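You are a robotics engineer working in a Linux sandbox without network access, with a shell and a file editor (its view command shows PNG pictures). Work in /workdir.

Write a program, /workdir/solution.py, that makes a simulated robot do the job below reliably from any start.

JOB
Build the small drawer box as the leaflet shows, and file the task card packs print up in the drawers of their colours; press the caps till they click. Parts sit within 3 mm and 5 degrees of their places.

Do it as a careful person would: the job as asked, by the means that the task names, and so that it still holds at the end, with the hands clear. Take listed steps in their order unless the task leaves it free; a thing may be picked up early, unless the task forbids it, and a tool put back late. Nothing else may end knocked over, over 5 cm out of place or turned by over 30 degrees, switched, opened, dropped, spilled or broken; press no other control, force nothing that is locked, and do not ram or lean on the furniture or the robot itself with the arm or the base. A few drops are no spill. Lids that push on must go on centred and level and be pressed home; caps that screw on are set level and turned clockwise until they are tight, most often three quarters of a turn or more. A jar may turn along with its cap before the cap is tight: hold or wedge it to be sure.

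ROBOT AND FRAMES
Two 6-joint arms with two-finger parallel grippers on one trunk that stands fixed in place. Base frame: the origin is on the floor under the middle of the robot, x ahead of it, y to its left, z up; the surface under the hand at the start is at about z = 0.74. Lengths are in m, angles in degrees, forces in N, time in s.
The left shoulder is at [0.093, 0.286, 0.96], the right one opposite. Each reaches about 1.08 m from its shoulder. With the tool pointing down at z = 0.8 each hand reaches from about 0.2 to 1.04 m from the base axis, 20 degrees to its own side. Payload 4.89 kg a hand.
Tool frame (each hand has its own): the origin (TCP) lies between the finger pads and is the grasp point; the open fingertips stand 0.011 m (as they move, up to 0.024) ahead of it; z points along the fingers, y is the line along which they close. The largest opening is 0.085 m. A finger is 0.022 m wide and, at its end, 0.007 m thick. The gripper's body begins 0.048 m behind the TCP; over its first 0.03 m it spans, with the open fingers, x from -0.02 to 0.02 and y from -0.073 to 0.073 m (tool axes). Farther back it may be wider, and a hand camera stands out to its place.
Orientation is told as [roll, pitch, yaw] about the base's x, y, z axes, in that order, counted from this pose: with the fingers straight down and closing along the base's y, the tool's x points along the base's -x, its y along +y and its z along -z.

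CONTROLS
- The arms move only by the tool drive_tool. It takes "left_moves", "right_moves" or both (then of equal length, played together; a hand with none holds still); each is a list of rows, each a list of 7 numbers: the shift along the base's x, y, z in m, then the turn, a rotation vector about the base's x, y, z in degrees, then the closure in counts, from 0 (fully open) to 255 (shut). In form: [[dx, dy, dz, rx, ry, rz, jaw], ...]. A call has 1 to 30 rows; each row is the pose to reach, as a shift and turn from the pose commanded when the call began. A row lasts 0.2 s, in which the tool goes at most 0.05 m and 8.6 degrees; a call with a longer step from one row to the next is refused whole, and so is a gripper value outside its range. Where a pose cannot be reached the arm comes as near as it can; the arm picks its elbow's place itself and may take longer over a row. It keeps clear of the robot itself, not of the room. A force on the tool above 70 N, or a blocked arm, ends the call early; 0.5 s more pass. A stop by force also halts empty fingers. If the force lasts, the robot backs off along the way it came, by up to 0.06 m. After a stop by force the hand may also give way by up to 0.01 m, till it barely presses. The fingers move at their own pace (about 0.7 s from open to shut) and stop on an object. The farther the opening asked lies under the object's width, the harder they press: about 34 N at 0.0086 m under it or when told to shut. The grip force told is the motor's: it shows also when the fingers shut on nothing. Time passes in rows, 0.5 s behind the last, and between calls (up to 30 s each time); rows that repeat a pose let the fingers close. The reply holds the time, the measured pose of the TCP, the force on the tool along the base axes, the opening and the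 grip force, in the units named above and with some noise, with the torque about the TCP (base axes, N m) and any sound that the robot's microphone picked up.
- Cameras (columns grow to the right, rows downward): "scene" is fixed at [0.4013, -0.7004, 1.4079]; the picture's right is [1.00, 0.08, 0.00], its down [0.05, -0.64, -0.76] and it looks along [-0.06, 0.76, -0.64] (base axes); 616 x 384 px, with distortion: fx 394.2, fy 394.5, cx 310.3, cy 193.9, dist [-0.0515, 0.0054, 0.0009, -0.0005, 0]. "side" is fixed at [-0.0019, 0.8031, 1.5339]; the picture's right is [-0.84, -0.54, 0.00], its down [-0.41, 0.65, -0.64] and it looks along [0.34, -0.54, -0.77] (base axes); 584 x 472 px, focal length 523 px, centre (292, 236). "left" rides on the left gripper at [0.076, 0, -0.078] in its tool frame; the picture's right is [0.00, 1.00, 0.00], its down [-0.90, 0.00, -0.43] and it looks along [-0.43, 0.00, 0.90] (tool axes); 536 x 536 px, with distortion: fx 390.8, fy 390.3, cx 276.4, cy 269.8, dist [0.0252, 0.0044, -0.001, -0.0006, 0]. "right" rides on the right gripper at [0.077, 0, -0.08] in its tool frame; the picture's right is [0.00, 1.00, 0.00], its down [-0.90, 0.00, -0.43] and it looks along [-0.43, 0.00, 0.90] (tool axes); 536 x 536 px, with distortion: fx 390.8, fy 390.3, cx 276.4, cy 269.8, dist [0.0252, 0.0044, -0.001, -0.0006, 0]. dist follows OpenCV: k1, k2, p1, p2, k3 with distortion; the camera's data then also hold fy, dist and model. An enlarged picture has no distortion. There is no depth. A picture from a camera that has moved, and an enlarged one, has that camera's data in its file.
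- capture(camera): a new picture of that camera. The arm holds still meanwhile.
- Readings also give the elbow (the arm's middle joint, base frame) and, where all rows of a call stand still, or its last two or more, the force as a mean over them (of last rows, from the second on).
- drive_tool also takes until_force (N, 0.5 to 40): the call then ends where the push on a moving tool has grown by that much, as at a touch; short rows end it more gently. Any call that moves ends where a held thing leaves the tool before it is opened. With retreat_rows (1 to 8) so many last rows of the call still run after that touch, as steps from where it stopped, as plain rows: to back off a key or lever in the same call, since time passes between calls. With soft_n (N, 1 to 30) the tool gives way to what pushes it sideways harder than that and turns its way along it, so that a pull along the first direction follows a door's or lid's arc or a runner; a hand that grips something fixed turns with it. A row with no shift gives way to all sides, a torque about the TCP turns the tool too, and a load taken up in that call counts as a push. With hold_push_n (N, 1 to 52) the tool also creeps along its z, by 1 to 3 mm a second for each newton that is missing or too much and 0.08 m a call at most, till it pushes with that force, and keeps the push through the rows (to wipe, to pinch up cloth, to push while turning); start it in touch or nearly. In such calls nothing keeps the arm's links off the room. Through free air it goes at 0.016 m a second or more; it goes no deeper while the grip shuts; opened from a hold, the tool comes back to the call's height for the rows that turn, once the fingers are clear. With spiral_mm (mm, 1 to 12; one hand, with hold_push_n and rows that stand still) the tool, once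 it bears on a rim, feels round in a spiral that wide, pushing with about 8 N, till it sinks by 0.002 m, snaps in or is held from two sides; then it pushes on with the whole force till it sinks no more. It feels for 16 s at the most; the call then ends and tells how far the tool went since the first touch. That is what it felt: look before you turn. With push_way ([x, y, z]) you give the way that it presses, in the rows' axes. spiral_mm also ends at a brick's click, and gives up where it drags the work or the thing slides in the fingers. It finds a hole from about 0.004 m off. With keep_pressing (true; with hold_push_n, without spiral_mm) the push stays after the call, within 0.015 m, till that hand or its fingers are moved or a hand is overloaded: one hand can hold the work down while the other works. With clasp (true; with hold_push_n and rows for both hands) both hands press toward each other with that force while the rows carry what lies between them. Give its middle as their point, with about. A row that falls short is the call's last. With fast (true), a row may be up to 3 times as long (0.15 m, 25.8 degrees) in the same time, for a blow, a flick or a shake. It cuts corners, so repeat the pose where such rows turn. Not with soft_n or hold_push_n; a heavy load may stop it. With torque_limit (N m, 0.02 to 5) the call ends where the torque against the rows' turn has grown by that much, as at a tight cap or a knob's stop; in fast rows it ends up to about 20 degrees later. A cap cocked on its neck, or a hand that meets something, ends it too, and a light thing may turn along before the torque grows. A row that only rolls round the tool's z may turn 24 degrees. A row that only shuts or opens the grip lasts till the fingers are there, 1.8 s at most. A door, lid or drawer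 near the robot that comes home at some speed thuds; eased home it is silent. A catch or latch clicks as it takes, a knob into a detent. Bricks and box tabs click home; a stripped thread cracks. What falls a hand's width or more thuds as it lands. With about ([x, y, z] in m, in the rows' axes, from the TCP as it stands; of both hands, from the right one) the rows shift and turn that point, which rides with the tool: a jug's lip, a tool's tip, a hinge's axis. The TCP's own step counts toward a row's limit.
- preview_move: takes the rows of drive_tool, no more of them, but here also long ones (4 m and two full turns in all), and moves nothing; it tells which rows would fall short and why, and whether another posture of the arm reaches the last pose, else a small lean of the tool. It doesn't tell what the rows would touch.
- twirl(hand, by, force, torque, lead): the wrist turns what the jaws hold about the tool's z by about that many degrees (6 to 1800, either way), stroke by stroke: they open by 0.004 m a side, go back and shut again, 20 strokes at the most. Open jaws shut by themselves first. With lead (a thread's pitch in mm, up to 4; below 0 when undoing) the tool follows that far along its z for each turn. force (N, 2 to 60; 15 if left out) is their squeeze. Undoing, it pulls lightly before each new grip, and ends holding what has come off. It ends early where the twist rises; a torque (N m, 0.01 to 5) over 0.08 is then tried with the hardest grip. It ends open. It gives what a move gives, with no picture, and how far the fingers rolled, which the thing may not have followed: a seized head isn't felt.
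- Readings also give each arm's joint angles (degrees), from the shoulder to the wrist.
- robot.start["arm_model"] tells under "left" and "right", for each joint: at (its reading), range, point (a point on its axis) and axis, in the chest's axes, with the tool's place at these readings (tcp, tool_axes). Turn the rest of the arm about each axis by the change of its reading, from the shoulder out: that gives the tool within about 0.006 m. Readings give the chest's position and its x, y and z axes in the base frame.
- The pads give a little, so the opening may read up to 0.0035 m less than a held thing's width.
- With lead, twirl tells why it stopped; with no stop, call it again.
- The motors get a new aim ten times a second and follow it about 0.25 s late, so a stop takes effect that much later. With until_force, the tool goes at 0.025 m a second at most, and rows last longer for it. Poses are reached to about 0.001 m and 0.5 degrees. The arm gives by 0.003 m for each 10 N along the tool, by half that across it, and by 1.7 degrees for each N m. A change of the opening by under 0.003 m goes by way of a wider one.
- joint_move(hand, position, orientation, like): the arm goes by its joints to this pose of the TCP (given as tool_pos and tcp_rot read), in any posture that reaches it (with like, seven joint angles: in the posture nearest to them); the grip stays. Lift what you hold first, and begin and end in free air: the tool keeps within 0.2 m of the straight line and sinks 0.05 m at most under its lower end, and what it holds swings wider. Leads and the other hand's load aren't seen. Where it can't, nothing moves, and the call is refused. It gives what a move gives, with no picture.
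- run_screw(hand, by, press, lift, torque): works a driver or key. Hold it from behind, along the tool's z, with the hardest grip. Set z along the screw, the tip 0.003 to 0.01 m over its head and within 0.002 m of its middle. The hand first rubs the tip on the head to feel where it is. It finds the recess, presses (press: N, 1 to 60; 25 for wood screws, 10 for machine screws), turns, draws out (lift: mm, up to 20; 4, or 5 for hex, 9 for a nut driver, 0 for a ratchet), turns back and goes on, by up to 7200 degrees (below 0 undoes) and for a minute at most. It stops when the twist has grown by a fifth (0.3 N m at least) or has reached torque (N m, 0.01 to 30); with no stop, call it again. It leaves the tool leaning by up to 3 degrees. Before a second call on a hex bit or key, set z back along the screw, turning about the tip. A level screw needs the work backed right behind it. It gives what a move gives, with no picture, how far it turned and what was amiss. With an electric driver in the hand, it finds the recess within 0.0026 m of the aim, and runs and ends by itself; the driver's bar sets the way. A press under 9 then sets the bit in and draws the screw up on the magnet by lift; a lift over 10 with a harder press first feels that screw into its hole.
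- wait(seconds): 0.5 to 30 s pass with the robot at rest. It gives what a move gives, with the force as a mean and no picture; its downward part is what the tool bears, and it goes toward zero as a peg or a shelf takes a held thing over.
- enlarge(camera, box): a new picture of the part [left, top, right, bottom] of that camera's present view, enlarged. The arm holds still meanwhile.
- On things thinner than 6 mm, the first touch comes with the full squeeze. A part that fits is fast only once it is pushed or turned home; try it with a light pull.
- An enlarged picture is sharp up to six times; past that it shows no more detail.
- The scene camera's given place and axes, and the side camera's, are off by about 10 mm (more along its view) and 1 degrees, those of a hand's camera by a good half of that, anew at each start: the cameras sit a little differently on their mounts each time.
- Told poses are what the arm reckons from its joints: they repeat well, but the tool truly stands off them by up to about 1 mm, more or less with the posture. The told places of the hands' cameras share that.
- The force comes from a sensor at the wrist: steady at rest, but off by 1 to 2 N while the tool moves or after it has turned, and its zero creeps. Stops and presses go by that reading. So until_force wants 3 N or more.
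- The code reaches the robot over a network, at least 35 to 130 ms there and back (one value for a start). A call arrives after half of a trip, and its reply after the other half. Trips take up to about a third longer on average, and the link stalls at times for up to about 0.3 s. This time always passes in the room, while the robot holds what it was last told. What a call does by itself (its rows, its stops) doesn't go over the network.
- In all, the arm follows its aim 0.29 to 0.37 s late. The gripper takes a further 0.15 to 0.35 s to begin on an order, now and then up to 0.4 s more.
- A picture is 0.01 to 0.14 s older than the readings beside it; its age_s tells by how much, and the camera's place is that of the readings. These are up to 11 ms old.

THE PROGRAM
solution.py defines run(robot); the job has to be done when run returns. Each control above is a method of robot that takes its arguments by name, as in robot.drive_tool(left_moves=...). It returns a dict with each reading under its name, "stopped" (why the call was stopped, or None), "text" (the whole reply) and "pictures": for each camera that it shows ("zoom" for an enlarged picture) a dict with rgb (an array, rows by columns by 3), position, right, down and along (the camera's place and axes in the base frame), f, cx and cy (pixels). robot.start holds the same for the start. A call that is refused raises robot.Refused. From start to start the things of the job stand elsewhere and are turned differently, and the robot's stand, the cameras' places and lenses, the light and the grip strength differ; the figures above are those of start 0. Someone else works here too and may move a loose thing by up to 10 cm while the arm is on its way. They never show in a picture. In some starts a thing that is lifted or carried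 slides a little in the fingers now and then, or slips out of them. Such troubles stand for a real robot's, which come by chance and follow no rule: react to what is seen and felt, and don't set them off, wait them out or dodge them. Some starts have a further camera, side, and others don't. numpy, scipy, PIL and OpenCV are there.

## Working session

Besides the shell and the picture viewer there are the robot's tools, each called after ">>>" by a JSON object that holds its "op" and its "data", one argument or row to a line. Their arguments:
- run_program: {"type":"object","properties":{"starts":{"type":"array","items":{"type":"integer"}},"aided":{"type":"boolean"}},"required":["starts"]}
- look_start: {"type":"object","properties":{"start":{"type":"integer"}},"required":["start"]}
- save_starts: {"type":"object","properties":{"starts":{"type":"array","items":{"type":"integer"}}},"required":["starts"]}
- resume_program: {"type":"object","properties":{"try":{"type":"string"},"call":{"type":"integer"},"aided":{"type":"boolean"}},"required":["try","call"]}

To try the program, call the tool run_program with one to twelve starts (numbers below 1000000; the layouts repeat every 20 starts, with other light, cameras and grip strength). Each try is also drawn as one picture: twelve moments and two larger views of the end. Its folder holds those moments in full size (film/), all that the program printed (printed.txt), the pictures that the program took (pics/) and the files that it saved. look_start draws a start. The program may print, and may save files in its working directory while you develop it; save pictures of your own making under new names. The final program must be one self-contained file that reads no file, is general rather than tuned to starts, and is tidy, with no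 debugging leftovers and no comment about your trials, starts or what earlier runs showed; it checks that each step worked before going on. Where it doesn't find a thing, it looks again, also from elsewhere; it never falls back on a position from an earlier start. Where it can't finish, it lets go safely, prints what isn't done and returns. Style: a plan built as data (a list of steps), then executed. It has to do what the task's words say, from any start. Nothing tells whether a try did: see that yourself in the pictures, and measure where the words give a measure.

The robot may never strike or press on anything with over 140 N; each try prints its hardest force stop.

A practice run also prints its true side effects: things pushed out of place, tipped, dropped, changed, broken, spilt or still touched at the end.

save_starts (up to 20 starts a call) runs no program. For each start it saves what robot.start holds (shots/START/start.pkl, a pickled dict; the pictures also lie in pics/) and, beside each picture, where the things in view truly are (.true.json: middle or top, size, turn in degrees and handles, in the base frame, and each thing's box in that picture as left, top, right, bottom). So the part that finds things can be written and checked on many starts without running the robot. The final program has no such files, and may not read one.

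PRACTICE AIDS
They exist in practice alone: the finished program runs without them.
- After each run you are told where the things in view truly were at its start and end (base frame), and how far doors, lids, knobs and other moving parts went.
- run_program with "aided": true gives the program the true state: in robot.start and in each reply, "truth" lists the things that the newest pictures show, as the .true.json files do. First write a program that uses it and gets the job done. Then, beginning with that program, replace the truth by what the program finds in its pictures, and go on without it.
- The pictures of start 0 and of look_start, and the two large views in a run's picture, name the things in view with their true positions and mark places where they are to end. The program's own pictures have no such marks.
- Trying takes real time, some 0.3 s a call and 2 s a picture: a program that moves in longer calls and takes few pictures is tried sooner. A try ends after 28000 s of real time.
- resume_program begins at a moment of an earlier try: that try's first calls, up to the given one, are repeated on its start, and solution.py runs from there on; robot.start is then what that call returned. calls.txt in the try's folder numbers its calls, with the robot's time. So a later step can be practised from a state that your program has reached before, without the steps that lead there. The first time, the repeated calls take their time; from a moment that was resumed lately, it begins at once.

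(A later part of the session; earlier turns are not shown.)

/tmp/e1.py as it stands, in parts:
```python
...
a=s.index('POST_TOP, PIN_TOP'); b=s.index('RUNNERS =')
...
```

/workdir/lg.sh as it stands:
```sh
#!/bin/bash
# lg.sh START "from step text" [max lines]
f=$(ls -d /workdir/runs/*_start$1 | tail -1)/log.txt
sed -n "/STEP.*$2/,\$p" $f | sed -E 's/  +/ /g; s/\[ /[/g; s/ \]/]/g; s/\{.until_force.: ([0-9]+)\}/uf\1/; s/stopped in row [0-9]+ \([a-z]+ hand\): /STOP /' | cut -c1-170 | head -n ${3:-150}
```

View /workdir/v/a.jpg

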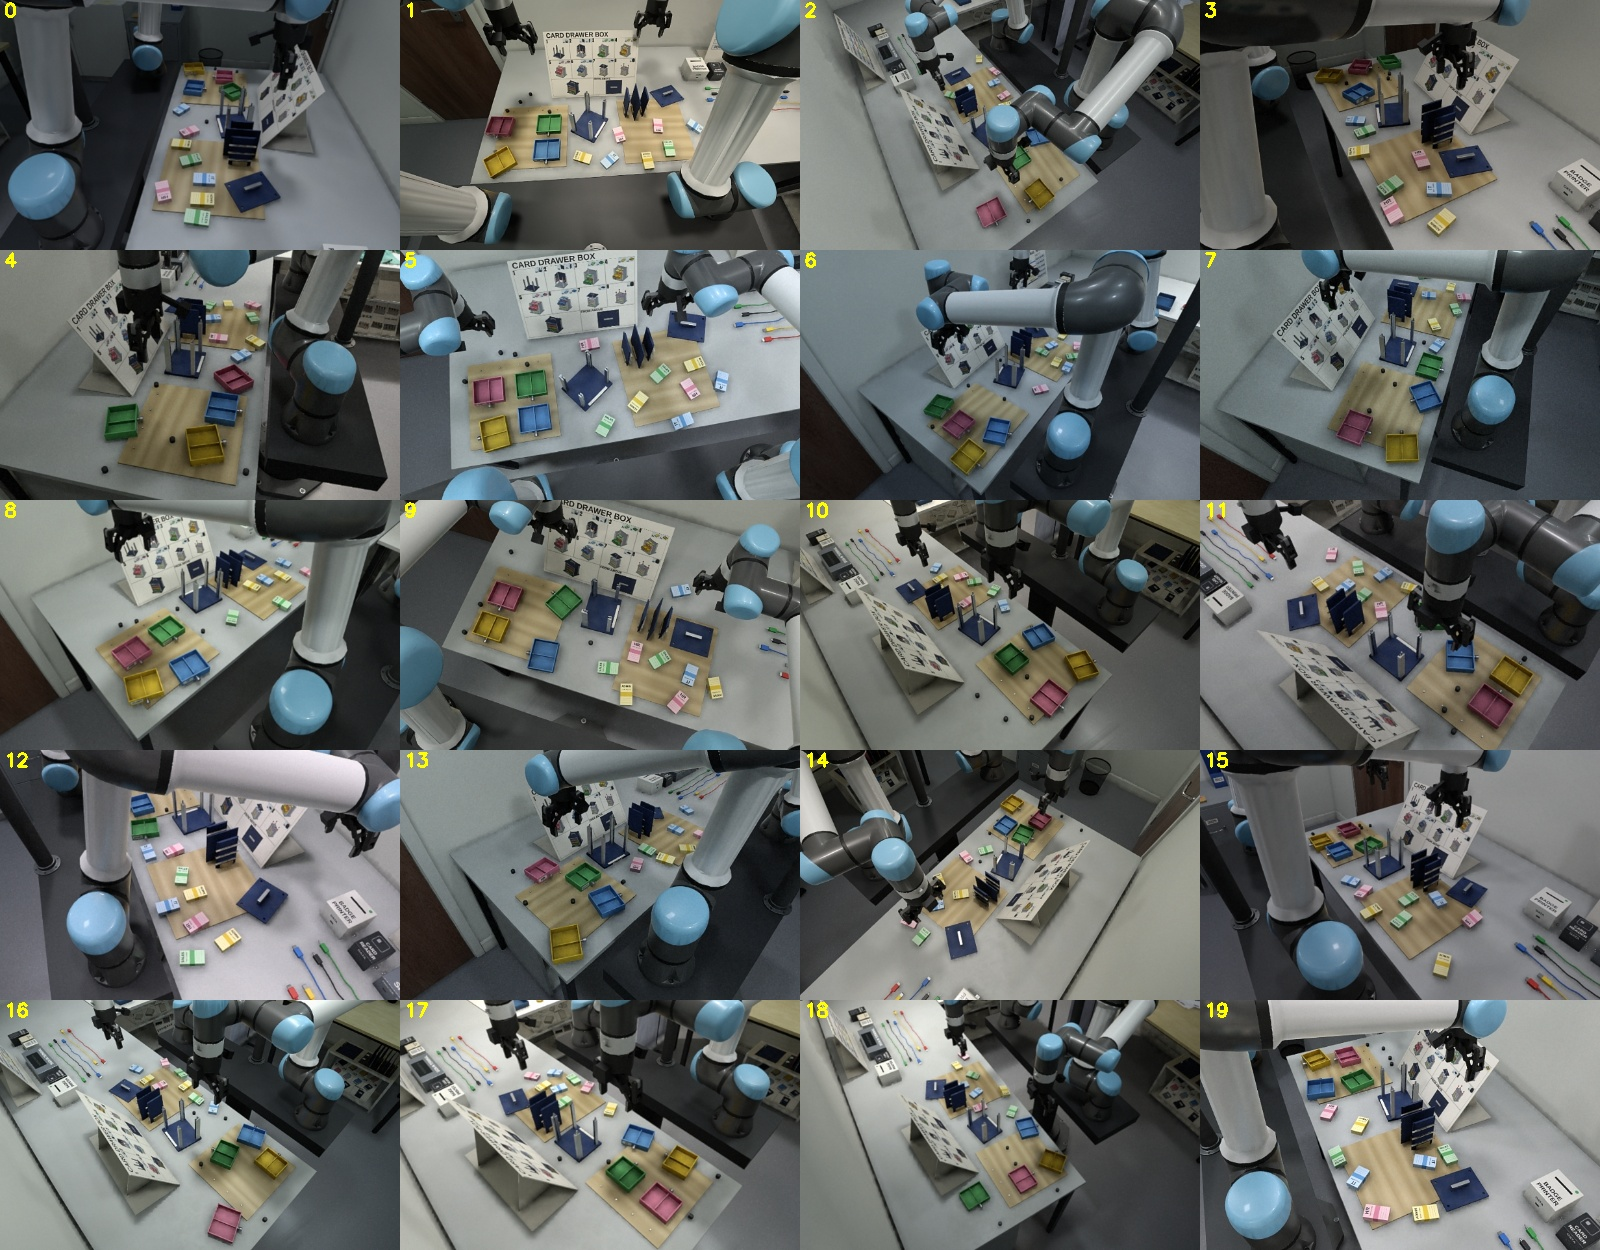

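```bash
cd /workdir && ./lg.sh 7 "stand the frame" 110 | grep -v agree
```

```text
STEP stand the frame with its front to the robot t=136 cpu=30 call=42
 #43 route r [329.7 -619.2 1079.9] F[-0.7 -0.4 -0.7] g85.1 
 #45 route l [267.1 191.1 836.1] F[0.2 -0.3 0.2] g85.1 
 fit39 approach drawer v[18] s=0.95 n=373 d=[0.5 -0.4 -0.3 0.5 -0.2 0.] at [269.4 190. 739.3]
 #47 approach l [267.1 191.1 836.1] F[0. -0.5 0.2] g22.4 
 #48 approach l [267.8 189.5 802.3] F[0.4 -1. 0.6] g22.4 
 #49 approach l [267.7 190.4 770.7] F[-0.3 0.4 0.3] g22.4 uf8 
 fit40 stays drawer v[19] s=0.92 n=258 d=[0. 0.1 -0. 0. -0.1 -0.1] at [269.6 189.9 739.3]
 #51 take l [267.8 190.4 770.6] F[-0.3 0.3 0.1] g2.8 
 #52 lift l [267.5 190.2 800.5] F[0. 0.2 -1.2] g2.8 
 #53 route l [673.1 -129.4 801.3] F[0.3 0.7 -0.6] g2.8 
 fit41 measure drawer v[20] s=0.93 n=211 d=[-0. 0.3 -0. 0.3 -0.1 -0.1] at [675.1 -129.5 770.1]
 #55 lay_down l [672.3 -129.8 783.] F[0.1 0.4 -0.2] g2.8 
 #56 lay_down l [672.3 -129.6 770.8] F[-0.3 0.4 2.1] g2.8 uf6 
 #57 release l [672.2 -130. 769.9] F[-0.2 0.1 -0.4] g16.8 
 #58 rise l [671.7 -130.3 834.8] F[0.4 0.2 -1.4] g16.8 
 #59 rise l [672.2 -130.3 834.8] F[0.1 0.5 -1.1] g85.1 
 fit42 lay_down drawer v[21] s=0.98 n=384 d=[0.2 -0.1 -1.1 0.2 -0. -0.1] at [674. -129.8 738.9]
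 #62 route l [267.1 73.5 837.6] F[-3.1 0.5 -2.2] g85.1 
 fit43 approach pack v[22] s=1.00 n=188 d=[0.3 0.6 -0.8 0.1 0.2 0.2] at [267.5 72.6 739.1]
 #64 approach l [267.1 73.5 837.7] F[-3.4 0.5 -2.2] g56.3 
 #65 approach l [267.9 72.8 791.4] F[-3. 0.1 -1.9] g56.3 
 #66 approach l [267.7 72.7 772.2] F[0.1 -0.3 0.] g56.3 uf8 
 fit44 stays pack v[23] s=0.98 n=185 d=[-0.1 0.1 0.3 -0.1 -0.1 0.] at [267.6 72.5 739.4]
 #68 take l [267.7 72.7 772.3] F[0.1 0.2 0.1] g39.9 
 #69 lift l [267.4 72.2 802.2] F[-0.5 -0.1 -1.2] g39.9 
 #70 route l [356.3 -130. 808.6] F[2.6 0.1 1.3] g39.9 
 fit45 measure pack v[24] s=0.97 n=147 d=[-0. -0. -0.3 -0.2 0. -0.] at [356.4 -129.9 775.7]
 #72 lay_down l [355.7 -128.8 790.4] F[2.3 -0.3 1.3] g39.9 
 #73 lay_down l [356.6 -129.8 778.3] F[-0.2 -0.1 -0.3] g39.9 uf6 
 #74 release l [356.6 -129.9 778.3] F[0. 0.6 -0.2] g53.9 
 #75 rise l [356.5 -130. 842.2] F[0.1 0.5 -1.2] g53.9 
 #76 rise l [356.6 -130. 842.3] F[0. 0.2 -0.8] g84.7 
 fit46 lay_down pack v[25] s=1.00 n=188 d=[0.1 0.4 -0.9 0. 0.1 -0.1] at [356.8 -129.8 745.1]
 #79 route l [321.3 65.6 834.3] F[1.5 0.1 1.] g84.7 
 fit47 approach cap v[26] s=0.82 n=49 d=[0.6 -0.4 0.3 0.1 0. -0.] at [326.9 68.2 740.4]
 #81 approach l [321.3 65.6 834.3] F[1.6 0.3 1.2] g31.5 
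 #82 approach l [321.4 65.3 790.4] F[1.9 0.1 0.5] g31.5 
 #83 approach l [320.5 64.6 769.3] F[-0.2 -0.1 0.] g31.5 uf8 
 fit48 stays cap v[27] s=0.62 n=36 d=[0. -0.1 -0.4 0. 0. 0.] at [326.7 68.2 740.1]
 #85 rise l [321.2 65. 834.7] F[-0.6 -0.1 -0.6] g31.5 
 #86 rise l [321.3 65. 834.7] F[-0.3 0.1 -0.2] g85.1 
 FAIL stand the frame with its front to the robot : Setback('the cap is not where it was seen') ['stand_frame:1386', 'clear_lane:1269', 'lay_aside:1247', 'take:1093', 'lo
STEP find what has moved t=218 cpu=34 call=86
 #88 route l [284.7 37.4 1039.1] F[-0.3 -0.1 0.1] g85.1 
 #91 route l [413.6 205. 1040.5] F[1. -1.6 2.1] g85.1 
 #94 route l [463.7 -17.9 1040.1] F[-1.4 0. -1.5] g85.1 
 fit49 spot cap v[28, 29, 30] s=0.71 n=127 d=[0. -0.4 -2.1 0.2 0. 0.] at [327. 68.5 740.9]
 fit50 spot cap v[30, 29] s=0.24 n=29 d=[4. 1. -4.5 -0. -0.2 -0.] at [171.9 -163.7 738.5]
 fit51 spot cap v[28] s=1.00 n=7 d=[0.2 0.7 -0.2 -0. 0. 0.] at [555.8 128.3 742.8]
STEP stand the frame with its front to the robot t=232 cpu=35 call=95
 #97 route l [320.7 69.7 834.4] F[-1.8 -0.1 -0.8] g85.1 
 fit52 approach cap v[31] s=0.90 n=56 d=[-0.4 -0.2 -0.5 0. -0.1 0.] at [326.6 68.4 740.4]
 #99 approach l [320.7 69.7 834.4] F[-1.8 -0.2 -0.5] g31.5 
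 #100 approach l [320.7 70.6 791.1] F[-2.2 -0.2 -0.1] g31.5 
 #101 approach l [319.7 70.1 769.2] F[0.1 -0.1 -0.4] g31.5 uf8 
 fit53 stays cap v[32] s=0.81 n=47 d=[0. 0.1 -0.4 -0.1 0.2 0.] at [326.6 68.5 740.]
 #103 take l [319.7 70. 768.2] F[0.1 0.3 -0.5] g16.1 
 #104 lift l [319.7 69.9 798.4] F[0. 0. -0.6] g16.1 
 #105 route l [185. 26.6 799.1] F[0.6 0.1 -0.3] g16.1 
 fit54 measure cap v[33] s=0.71 n=32 d=[0. 0. 0.4 -0. -0.3 0.] at [192.1 24.7 770.9]
 #107 lay_down l [185. 26.3 784.6] F[0.1 0.2 -0.1] g16.1 
 #108 lay_down l [185.1 26.4 784.5] F[-0.2 0.1 -0.3] g16.1 uf6 
 FAIL stand the frame with its front to the robot : Setback('the left hand fell short') ['stand_frame:1386', 'clear_lane:1269', 'lay_aside:1251', 'lay_down:1238', 'move:1
STEP free the hands t=261 cpu=39 call=108
 #109 route l [319.5 69.6 818.1] F[-0.4 -0.3 -0.5] g16.1 
 #110 put_back l [319.3 69.7 768.1] F[0.3 0.5 0.4] g16.1 uf8 STOP the force on the tool changed by as much as was asked; the 
 #111 release l [319.3 69.8 768.1] F[0.3 0.5 0.1] g30.1 
 #112 rise l [319.4 69.9 833.1] F[0.1 0.3 0.] g30.1 
 #113 rise l [319.4 69.9 833.2] F[0.3 0.3 0.1] g84.7 
STEP find what has moved t=272 cpu=39 call=113
 #115 route l [275.1 62.1 1040.] F[1.2 0.5 1.] g84.7 
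 #118 route l [488.2 61.2 1039.6] F[1.7 -0.1 1.] g84.7 
 #121 route l [333. 230.6 1040.3] F[4.2 -1.1 3.3] g84.7 
 fit55 spot cap v[34, 35, 36] s=0.74 n=133 d=[-0.5 -0.6 -2.1 -0. -0.2 0.] at [326.7 68.4 740.9]
 fit56 spot cap v[35] s=0.25 n=15 d=[4.3 2. -4.8 -0.1 0. 0.] at [172.2 -239.6 738.2]
 fit57 spot cap v[34, 35, 36] s=0.45 n=55 d=[-2.8 3.5 -1. -0.1 -0.1 0.] at [222.9 -139.4 742.]
STEP stand the frame with its front to the robot t=284 cpu=40 call=122
 #124 route l [319.9 70.2 834.7] F[0.2 0. 0.6] g84.7 
 #125 route l [320. 70.3 834.7] F[-0.2 -0.1 0.7] g84.7 
 fit58 approach cap v[37] s=0.88 n=52 d=[-0.4 -0.2 -0.7 0.1 0.1 -0.] at [326.3 68.1 740.2]
 #127 approach l [320. 70.3 834.7] F[-0.2 0. 0.8] g31.8 
 #128 approach l [320.3 69.9 790.1] F[0.6 0.1 0.4] g31.8 
 #129 approach l [320.2 70. 768.8] F[-0.2 0. 0.2] g31.8 uf8 
 fit59 stays cap v[38] s=0.72 n=42 d=[0.1 -0.2 -0.2 0.1 0.1 0.] at [326.5 68. 740.]
 #131 take l [320.2 70. 768.9] F[-0.2 0.1 -0.1] g16.1 
 #132 lift l [320.3 69.9 799.3] F[0.1 0.2 -0.9] g16.1 
 #133 route l [184.9 26.3 798.1] F[-0.4 0.3 -0.2] g16.1 
 fit60 measure cap v[39] s=0.61 n=30 d=[0.1 -0. 0. 0. 0.1 0.] at [191.2 24.5 769.4]
 #135 lay_down l [186. 26.3 784.2] F[-0.3 0.2 0.2] g16.1 
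 #136 lay_down l [185.9 26.3 784.2] F[-0.1 -0.1 -0.1] g16.1 uf6 
 FAIL stand the frame with its front to the robot : Setback('the left hand fell short') ['stand_frame:1386', 'clear_lane:1269', 'lay_aside:1251', 'lay_down:1238', 'move:1
STEP free the hands t=313 cpu=44 call=136
 #137 route l [319.8 70.3 819.] F[-0.3 0. -0.4] g16.1 
 #138 put_back l [320.2 69.1 768.6] F[1. -0.9 3.1] g16.1 uf8 
 #139 release l [320.3 69.3 767.7] F[0.5 0.2 0.3] g30.1 
 #140 rise l [320. 69.8 832.9] F[0.4 -0.3 -0.3] g30.1 
 #141 rise l [319.9 69.5 832.9] F[0.5 0. 0.] g85.1 
STEP find what has moved t=326 cpu=44 call=141
 #143 route l [278.2 88.4 1040.4] F[0.8 -0.2 0.] g85.1 
 #146 route l [462.6 -18.5 1039.6] F[1.2 -0.1 -0.6] g85.1 
 #149 route l [411.4 205. 1040.] F[3.8 -1.5 2.9] g85.1 
 fit61 spot cap v[40, 42, 41] s=0.74 n=137 d=[-0.8 0.1 -2.6 -0.1 -0.1 -0.] at [327. 67.8 740.4]
```

```bash
cd /workdir && ./lg.sh 2 "slide in the green" 75
```

```text
STEP slide in the green drawer t=563 cpu=58 call=257
 #258 route r [329.5 -620. 1079.4] F[0.4 0.3 -0.4] g85.1 
 #261 route l [567.7 136.3 1040.7] F[0.3 0.4 0.7] g85.1 
 #264 route l [427.2 56.4 1039.7] F[0.2 0.4 -0.2] g85.1 
 fit88 measure_frame frame v[68, 67] s=0.93 n=1449 d=[-0.5 0.3 -0.7 0. -0. -0.] at [449.5 68.8 739.3]
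 agree 0.97
 #267 route l [282.6 66.2 1039.7] F[0.8 -0.1 -1.8] g85.1 
 #268 route l [245.9 70. 831.8] F[0.6 0. -2.6] g85.1 
 fit89 approach drawer v[69] s=0.92 n=363 d=[-0.1 0.5 -0.4 0.1 0.2 -0.2] at [317.1 68.8 739.2]
 agree 1.00
 #270 approach l [245.9 70. 831.9] F[0.8 -0.2 -2.5] g35.6 
 #271 approach l [246.9 68.5 803.1] F[1.1 -0.5 -1.7] g35.6 
 #272 approach l [246.8 69. 766.4] F[0.1 -0.1 -0.3] g35.6 uf8 
 fit90 stays drawer v[70] s=0.95 n=376 d=[-0.1 -0.3 0.2 -0.3 0.2 0.2] at [316.8 68.9 739.4]
 #274 take l [246.8 69. 766.4] F[0.2 0. -0.3] g14.1 
 #275 lift l [247. 69.4 796.2] F[0.3 0.3 -2.2] g14.1 
 #276 enter_drawer l [253.6 69. 782.1] F[-0.2 -0.2 -0.1] g14.1 
 fit91 measure drawer v[71] s=0.94 n=312 d=[-0. -3.5 -8.5 -9.9 0.2 -0.] at [320.5 68.6 746.5]
 #278 enter_drawer l [274.1 68.7 776.4] F[-0.7 0.5 -1.8] g14.1 
 #279 enter_drawer l [279.2 69.4 776.6] F[-5. 0.7 -0.3] g14.1 
 #280 enter_drawer l [285.2 68.7 776.7] F[-6.1 0.4 0.2] g14.1 
 #281 enter_drawer l [288.8 69.8 776.3] F[0.6 -0.3 -0.4] g14.1 uf3 STOP the force on the tool changed by as much as was asked; the c 
 #282 enter_drawer l [273.9 68.7 777.] F[1.2 -0.2 -0.9] g14.1 
 #283 enter_drawer l [280.1 69.4 776.6] F[0.9 -0.2 -0.9] g14.1 
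 #284 enter_drawer l [284.6 68.9 777.9] F[0.7 0.3 -0.8] g14.1 
 #285 enter_drawer l [290.3 69.2 777.7] F[0.3 -0.3 -0.4] g14.1 uf3 STOP the force on the tool changed by as much as was asked; the c 
 #286 enter_drawer l [274. 69.1 775.4] F[0.8 0.2 -0.1] g14.1 
 #287 enter_drawer l [280.1 69.2 775.5] F[-0.6 0.2 -0.5] g14.1 
 #288 enter_drawer l [284.5 69.4 775.2] F[-0.4 -0.7 -1.3] g14.1 
 #289 enter_drawer l [289.8 69.2 775.1] F[0.3 0.1 -0.5] g14.1 uf3 STOP the force on the tool changed by as much as was asked; the c 
 #290 enter_drawer l [273.8 68.8 776.4] F[0.5 0.6 -1.3] g14.1 
 #291 enter_drawer l [280.2 67.5 776.9] F[0.1 0.3 -0.7] g14.1 
 #292 enter_drawer l [284.9 68.7 776.1] F[-0.1 0.1 0.1] g14.1 
 #293 enter_drawer l [290.6 68.7 776.] F[0.3 0.3 -0.8] g14.1 uf3 STOP the force on the tool changed by as much as was asked; the c 
 #294 enter_drawer l [273.6 70. 776.4] F[0.9 -0.2 -0.9] g14.1 
 #295 enter_drawer l [280.5 70.1 776.2] F[0.3 0. -1.4] g14.1 
 #296 enter_drawer l [284.3 70.1 776.9] F[-0.4 0. -1.4] g14.1 
 #297 enter_drawer l [291.4 70.1 776.8] F[0.9 0.2 -0.2] g14.1 uf3 STOP the force on the tool changed by as much as was asked; the c 
 #298 enter_drawer l [273.4 69. 777.5] F[0.7 0.4 -0.5] g14.1 
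 #299 enter_drawer l [280.7 69.8 777.4] F[-0.2 -0.1 -0.1] g14.1 
 #300 enter_drawer l [284.3 68.7 777.9] F[0. 0.6 -0.5] g14.1 
 #301 enter_drawer l [293.1 69.4 778.1] F[0.3 -0.4 -1.5] g14.1 uf3 STOP the force on the tool changed by as much as was asked; the c 
 #302 enter_drawer l [263.8 69.3 778.8] F[0.7 -0.5 -1.5] g14.1 
 FAIL slide in the green drawer : Setback('the left hand fell short') ['slide_drawer:1476', 'enter_drawer:1465', 'move:172', 'drive:163']
STEP free the hands t=643 cpu=60 call=302
 #303 route l [246.8 68.4 815.8] F[0.1 -1. -1.7] g14.1 
 #304 put_back l [247.4 69.4 766.8] F[-0.5 0.6 0.2] g14.1 uf8 
 #305 release l [247.5 69.4 766.9] F[-0.1 0.5 0.1] g27.5 
 #306 rise l [246.9 70.1 831.7] F[0.3 0.6 -0.6] g27.5 
 #307 rise l [246.9 70. 831.7] F[0. 0.4 -0.5] g85.1 
STEP find what has moved t=655 cpu=60 call=307
 #309 route l [152.4 59.7 1040.3] F[0.1 0.5 0.2] g85.1 
 #312 route l [355. 82.3 1039.9] F[-1.3 -0.6 -0.6] g85.1 
 #315 route l [313.8 -101.3 1039.4] F[-0.5 1.4 1.5] g85.1 
 fit92 spot drawer v[73, 74, 72] s=0.78 n=887 d=[0.8 -0.8 -3.6 0. 0.3 -0.7] at [316.6 68.7 739.4]
 fit93 spot drawer v[73, 74, 72] s=0.86 n=1005 d=[-0.8 0.6 -3.6 -0. -0.3 -0.7] at [316.4 68.7 739.4]
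 fit94 spot drawer v[73, 74, 72] s=0.39 n=409 d=[-0.5 -0.4 -3.6 1.3 -0.3 0.8] at [358.2 68.4 739.4]
 fit95 spot drawer v[73, 74, 72] s=0.40 n=427 d=[0.3 0.2 -3.2 -1.9 0.5 0.6] at [358.3 68.2 739.8]
 #318 route l [308.4 -16.3 1040.4] F[-0.4 0.5 0.6] g85.1 
 #321 route l [308.5 115.9 1040.3] F[-0.4 0. 0.] g85.1 
 fit96 spot drawer v[75, 76] s=0.72 n=510 d=[0. 0.3 0.2 0.3 0.4 0.] at [316.8 68.7 739.6]
 fit97 spot drawer v[75, 76] s=0.66 n=476 d=[-0.1 -0.4 0.2 -0.1 -0.3 0.] at [316.8 68.6 739.6]
 agree 0.46
 #323 route l [431. 475.5 1104.8] F[-1.1 1.3 2.4] g85.1 
 #325 route l [680.8 484.7 1114.9] F[-1. 0.9 2.5] g85.1 
 #327 route l [556.2 311.3 1088.1] F[-0.7 0. 1.2] g85.1 
 #329 route l [695.1 255.4 1123.1] F[-1.2 1.4 2.3] g85.1 
 #331 route l [461.1 225. 1094.7] F[-0.6 1.2 3.] g85.1 
 #333 route l [472.5 234.5 1132.2] F[-0.7 0.3 1.6] g85.1 
 #335 route l [508.6 115.1 1126.1] F[-1.1 0.7 2.4] g85.1 
 #337 route l [330. 620.3 1080.2] F[-1.7 0.5 2.] g85.1 
 #338 route r [430.4 -344.4 1104.9] F[-0.4 -0.3 -0.4] g85.1 
 #340 route r [681.2 -355.3 1114.6] F[-0.5 -0.2 -0.1] g85.1 
 #342 route r [556. -181.6 1088.1] F[-0.2 -1.1 -2.4] g85.1 
 #344 route r [691.8 -126.4 1121.7] F[-0.3 0.4 -0.4] g85.1 
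```

```bash
cd /workdir && grep -hE "measure drawer|STEP slide in the (green|yellow|pink|blue)|STEP lay" runs/023_start2/log.txt runs/023_start0/log.txt | cut -c1-150; grep -E "measure drawer" runs/02[012]_start8/log.txt runs/01[5-9]_start8/log.txt | cut -c1-170; S=520 python3 sf.py 023_start2 90 91 v72
```

```text
STEP lay the green drawer before the box t=466 cpu=55 call=204
  fit76 measure drawer v[57] s=0.91 n=207 d=[-0.   0.   0.5  0.2  0.1 -0. ] at [317.   68.9 770.7]
STEP slide in the green drawer t=563 cpu=58 call=257
  fit91 measure drawer v[71] s=0.94 n=312 d=[-0.  -3.5 -8.5 -9.9  0.2 -0. ] at [320.5  68.6 746.5]
STEP slide in the green drawer t=758 cpu=67 call=358
STEP slide in the green drawer t=783 cpu=71 call=374
  fit107 measure drawer v[102] s=0.93 n=307 d=[  0.1  -3.1  -9.1 -10.2  -0.1  -0.1] at [339.   70.1 746.9]
STEP lay the green drawer before the box t=973 cpu=80 call=483
  fit120 measure drawer v[129] s=0.39 n=149 d=[-0.1  0.7 -9.  -6.1  0.2  0.1] at [336.4  70.  760.9]
  fit121 measure drawer v[129] s=0.92 n=242 d=[ 0.  -3.  -6.6 -9.4 -0.2  0. ] at [328.   70.  753.5]
STEP slide in the green drawer t=1031 cpu=88 call=511
STEP lay the green drawer before the box t=1056 cpu=92 call=527
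  fit128 measure drawer v[140] s=0.49 n=186 d=[ 0.1  0.6 -8.4 -5.9 -0.5  0. ] at [352.   70.1 761.7]
  fit129 measure drawer v[140] s=0.92 n=242 d=[ 0.1 -3.5 -6.6 -9.5 -0.2 -0. ] at [343.4  70.2 753.7]
STEP slide in the green drawer t=1100 cpu=98 call=545
  fit134 measure drawer v[146] s=0.92 n=313 d=[ 0.2 -3.1 -8.3 -9.5 -0.1 -0.2] at [354.6  69.8 746.6]
STEP lay the green drawer before the box t=507 cpu=61 call=247
  fit87 measure drawer v[67] s=0.95 n=209 d=[ 0.   0.3  0.5  0.3 -0.3 -0.1] at [293.9 128.6 770.8]
STEP slide in the green drawer t=594 cpu=63 call=299
  fit102 measure drawer v[81] s=0.94 n=352 d=[ 0.   0.2 -0.9 -0.6  0.1 -0. ] at [301.5 129.2 753.3]
STEP lay the yellow drawer before the box t=648 cpu=65 call=329
  fit107 measure drawer v[85] s=0.91 n=172 d=[ 0.6  0.  -0.8 -0.  -1.5  0. ] at [294.4 128.5 768.5]
STEP slide in the yellow drawer t=810 cpu=72 call=418
  fit131 measure drawer v[108] s=0.97 n=360 d=[ 0.2  0.1 -0.5 -0.3  0.3 -0.3] at [300.7 128.3 787.5]
STEP lay the pink drawer before the box t=861 cpu=74 call=448
  fit136 measure drawer v[112] s=0.92 n=210 d=[ 0.   0.1 -3.4  0.2 -0.4 -0.2] at [294.4 129.2 766.1]
STEP slide in the pink drawer t=984 cpu=79 call=523
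  fit154 measure drawer v[131] s=0.97 n=360 d=[ 0.   0.1  0.1 -0.2  0.1 -0. ] at [301.4 129.4 821.5]
STEP lay the blue drawer before the box t=1037 cpu=80 call=553
STEP lay the blue drawer before the box t=1078 cpu=83 call=588
  fit162 measure drawer v[139] s=0.90 n=182 d=[ 0.   0.3  0.3  0.5 -0.1 -0.1] at [294.9 129.4 770.6]
STEP slide in the blue drawer t=1515 cpu=101 call=795
runs/021_start8/log.txt:  fit8 measure drawer v[7] s=0.95 n=211 d=[ 0.   0.   0.4  0.1 -0.1  0.1] at [481.  165.8 770.1]
runs/021_start8/log.txt:  fit26 measure drawer v[26] s=0.92 n=276 d=[-0.5  0.   0.1 -0.3  0.1  0.5] at [513.9 166.8 755.1]
runs/021_start8/log.txt:  fit30 measure drawer v[34] s=0.94 n=209 d=[ 0.   0.5  1.5  0.1 -0.1  0.1] at [480.4 165.6 770.9]
runs/019_start8/log.txt:  fit6 measure drawer v[9] s=0.93 n=208 d=[ 0.   0.   1.  -0.1 -0.1 -0. ] at [479.  166.5 771.2]
```

View /workdir/v/a.jpg

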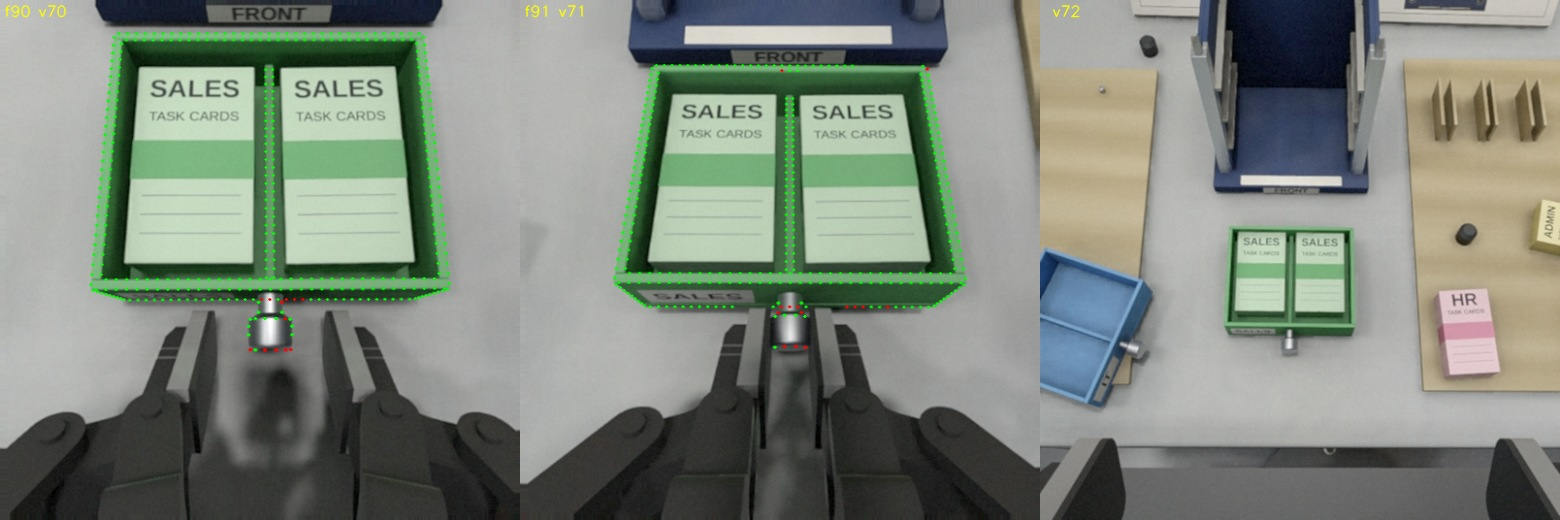

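```bash
cd /workdir && ls runs/00[0-4]*/pics | head -60; ls v | head -40
```

```text
runs/002_start1/pics:
000_left.json
000_left.png
000_right.json
000_right.png
000_scene.json
000_scene.png
000_side.json
000_side.png

runs/003_start1/pics:
000_left.json
000_left.png
000_right.json
000_right.png
000_scene.json
000_scene.png
000_side.json
000_side.png
001_zoom.json
001_zoom.png
002_zoom.json
002_zoom.png
003_zoom.json
003_zoom.png
004_zoom.json
004_zoom.png
005_zoom.json
005_zoom.png
006_zoom.json
006_zoom.png

runs/004_start4/pics:
000_left.json
000_left.png
000_right.json
000_right.png
000_scene.json
000_scene.png
000_side.json
000_side.png
003_left.json
003_left.png
006_left.json
006_left.png
008_left.json
008_left.png
011_left.json
011_left.png
013_left.json
013_left.png
016_left.json
016_left.png
018_left.json
018_left.png
019_zoom.json
019_zoom.png
020_zoom.json
020_zoom.png
021_zoom.json
a.jpg
b.jpg
m0.jpg
m1.jpg
m2.jpg
```

```bash
cd /workdir && python3 - <<'E'
import cv2,numpy as np
ims=[cv2.imread(f'runs/003_start1/pics/00{k}_zoom.png') for k in range(1,7)]
print([i.shape for i in ims])
ims=[cv2.resize(i,(530,int(530*i.shape[0]/i.shape[1]))) for i in ims]; H=max(i.shape[0] for i in ims)
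ims=[cv2.copyMakeBorder(i,0,H-i.shape[0],0,0,0) for i in ims]
cv2.imwrite('v/a.jpg',np.vstack([np.hstack(ims[:3]),np.hstack(ims[3:])]))
E
```

```text
[(385, 616, 3), (385, 616, 3), (385, 616, 3), (385, 616, 3), (385, 616, 3), (385, 616, 3)]
```

View /workdir/v/a.jpg

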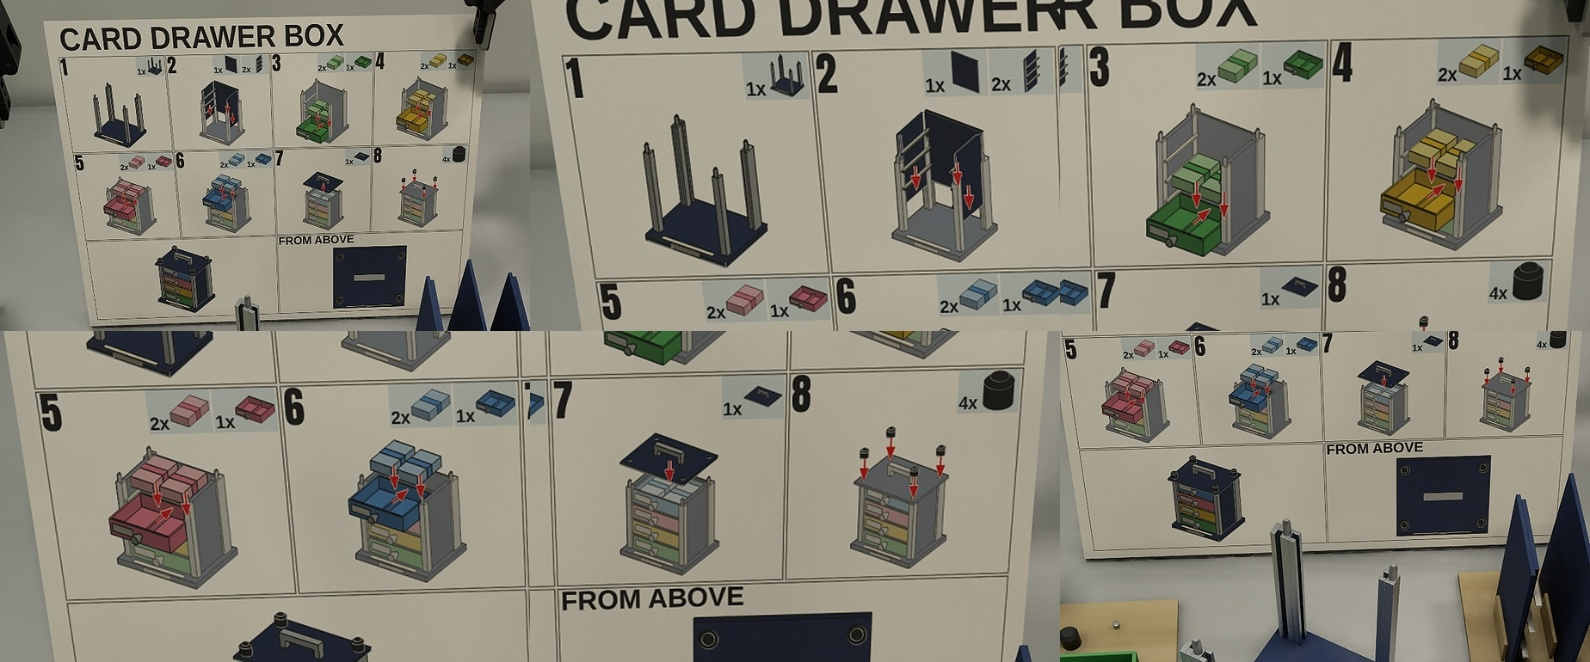

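```bash
cd /workdir && for s in 0 1 4; do grep -B4 -E "FAIL.*(sticks|drawer is not where it was'|does not lie|frame is not where|pack is not where)" runs/023_start$s/log.txt | sed -E 's/  +/ /g; s/\[ /[/g; s/ \]/]/g; s/\{.until_force.: ([0-9]+)\}/uf\1/; s/stopped in row ([0-9]+) \([a-z]+ hand\): /STOP\1 /' | cut -c1-130 | grep -v -e "route" -e "^--" ; done
```

```text
 #171 feel_in r [425.6 73.6 1017.1] F[-1.9 0.3 2.5] g6.8 uf8 
 #172 feel_in r [425.5 73.2 1006.] F[0.6 0.5 0.1] g6.8 uf5 
 #173 fit_panel r [425.8 73.2 888.4] F[-0.6 -0.1 2.5] g6.8 uf15 
 #174 fit_panel r [425.7 73.3 888.4] F[0.2 -0.4 0.4] g6.8 uf6 STOP4 the force on the tool changed by as much as was asked; the 
 FAIL slide in side panel 1 : Setback('the side panel sticks in its grooves') ['fit_panel:1412']
 fit116 measure pack v[93] s=0.94 n=141 d=[-0.1 0. 0.2 -0.2 0.3 0.3] at [295.5 155. 786.9]
 fit117 file_pack drawer v[93] s=0.95 n=228 d=[0.4 0.2 0.1 0.1 -1. -0.2] at [295.6 128.9 739.5]
 agree 0.47
 FAIL file yellow pack 2 : Setback('the yellow drawer is not where it was') ['file_pack:1437', 'lose:1106']
 #604 rise l [287. 128.8 834.7] F[-0.3 0.6 -0.7] g16.9 
 #605 rise l [287.1 128.9 834.7] F[-0.3 0.3 -0.7] g85.0 
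 fit163 lay_down drawer v[140] s=0.92 n=363 d=[-0.1 -0.1 -0.7 0.1 -0.1 0.4] at [294.3 129. 739.1]
 agree 0.48
 FAIL lay the blue drawer before the box : Setback('the blue drawer does not lie where it was put') ['stage_drawer:1422', 'lay_dow
 fit173 measure pack v[150] s=0.99 n=148 d=[0.1 0.2 0.1 0.1 -0.1 0.2] at [294.3 155. 785.8]
 fit174 file_pack drawer v[150] s=0.90 n=216 d=[0.6 0.4 0.4 0. -0.7 0.] at [294.8 128.4 739.3]
 agree 0.29
 FAIL file blue pack 2 : Setback('the blue drawer is not where it was') ['file_pack:1437', 'lose:1106']
 fit180 measure pack v[159] s=0.98 n=150 d=[0. 0.2 -3.2 -0. -0. 0.1] at [293.7 154.3 782.3]
 fit181 file_pack drawer v[159] s=0.93 n=222 d=[0.8 0.5 0. 0.5 -0.5 -0.1] at [294.4 128.1 739.]
 agree 0.12
 FAIL file blue pack 2 : Setback('the blue drawer is not where it was') ['file_pack:1437', 'lose:1106']
 fit187 measure pack v[168] s=0.95 n=144 d=[-0. -0.4 0. -0.4 0.2 0.2] at [292.8 154.4 786.4]
 fit188 file_pack drawer v[168] s=0.95 n=214 d=[0.7 1.1 -0.8 1.2 -1. -0.2] at [294.8 128. 738.9]
 agree 0.50
 FAIL file blue pack 2 : Setback('the blue drawer is not where it was') ['file_pack:1437', 'lose:1106']
 fit196 measure pack v[177] s=0.99 n=145 d=[0.1 0. 0.3 0.3 -0.2 -0.1] at [292.5 153.4 784.9]
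 fit197 file_pack drawer v[177] s=0.92 n=238 d=[-0.4 1. -0. 0.8 2. -0.2] at [294.7 128.3 739.1]
 agree 0.27
 FAIL file blue pack 2 : Setback('the blue drawer is not where it was') ['file_pack:1437', 'lose:1106']
 fit208 measure_frame frame v[189, 188] s=0.93 n=1272 d=[0.1 -0.3 -0.2 -0.1 -0.1 0.] at [426. 130. 739.6]
 agree 0.41
 FAIL slide in the blue drawer : Setback('the frame is not where it was') ['slide_drawer:1476', 'enter_drawer:1453', 'prepare:1282
 #112 feel_in r [477.7 -2.2 1011.5] F[-0.1 -0.3 1.6] g3.7 uf8 
 #113 feel_in r [477.2 -2.5 1001.1] F[0.9 -0.2 -0.4] g3.7 uf5 
 #114 fit_panel r [477.4 -2.4 884.2] F[0.6 0.1 0.1] g3.7 uf15 
 #115 fit_panel r [477.5 -2.4 882.9] F[-0.1 0.3 0.2] g3.7 uf6 STOP5 the force on the tool changed by as much as was asked; the 
 FAIL slide in the back panel : Setback('the back panel sticks in its grooves') ['fit_panel:1412']
 fit83 measure pack v[67] s=0.98 n=118 d=[0.2 -0.1 1.8 -0.3 3.5 -0.] at [297.5 -25. 788.4]
 fit84 file_pack drawer v[67] s=0.99 n=175 d=[0.8 -0.4 0.6 -0.2 -0.6 -0.1] at [297.1 -0.7 740.2]
 agree 0.44
 FAIL file green pack 1 : Setback('the green drawer is not where it was') ['file_pack:1437', 'lose:1106']
 #314 approach r [280.8 -333. 778.1] F[0.6 0.3 -0.3] g55.9 uf8 
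 fit89 stays pack v[75] s=0.14 n=26 d=[-1.3 1.2 0.2 -0.2 -0.3 0.8] at [276.8 -331.9 745.7]
 #316 rise r [280. -333. 843.5] F[0.7 0.2 -0.9] g55.9 
 #317 rise r [280.1 -333. 843.5] F[0.4 0.4 -0.5] g84.7 
 FAIL file green pack 1 : Setback('the green pack is not where it was seen') ['file_pack:1432', 'fetch:1256', 'take:1093', 'lose:1
 #116 feel_in r [486.8 181.2 1013.8] F[1.1 0. -0.7] g3.6 uf8 
 #117 feel_in r [487.6 180.9 1004.2] F[0.1 0. -0.2] g3.6 uf5 
 #118 fit_panel r [486.8 180.3 885.9] F[1.6 0. 0.1] g3.6 uf15 
 #119 fit_panel r [487. 180.3 885.1] F[1. 0. 0.8] g3.6 uf6 STOP5 the force on the tool changed by as much as was asked; the 
 FAIL slide in the back panel : Setback('the back panel sticks in its grooves') ['fit_panel:1412']
 fit82 measure pack v[64] s=1.00 n=150 d=[-0.1 -0.4 0. -0.1 0. -0.1] at [307.3 206.4 786.2]
 fit83 file_pack drawer v[64] s=0.90 n=220 d=[0.3 0. 0.3 -0. -1. -0.1] at [307.9 180.3 739.5]
 agree 0.47
 FAIL file green pack 2 : Setback('the green drawer is not where it was') ['file_pack:1437', 'lose:1106']
 fit91 measure pack v[73] s=0.99 n=147 d=[-0.1 -0.2 0.7 -0.3 0.1 -0.1] at [306.3 206. 787.]
 fit92 file_pack drawer v[73] s=0.91 n=221 d=[0.4 1. -0.6 0.5 -0.9 -0.2] at [307.8 180. 739.1]
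 agree 0.28
 FAIL file green pack 2 : Setback('the green drawer is not where it was') ['file_pack:1437', 'lose:1106']
```

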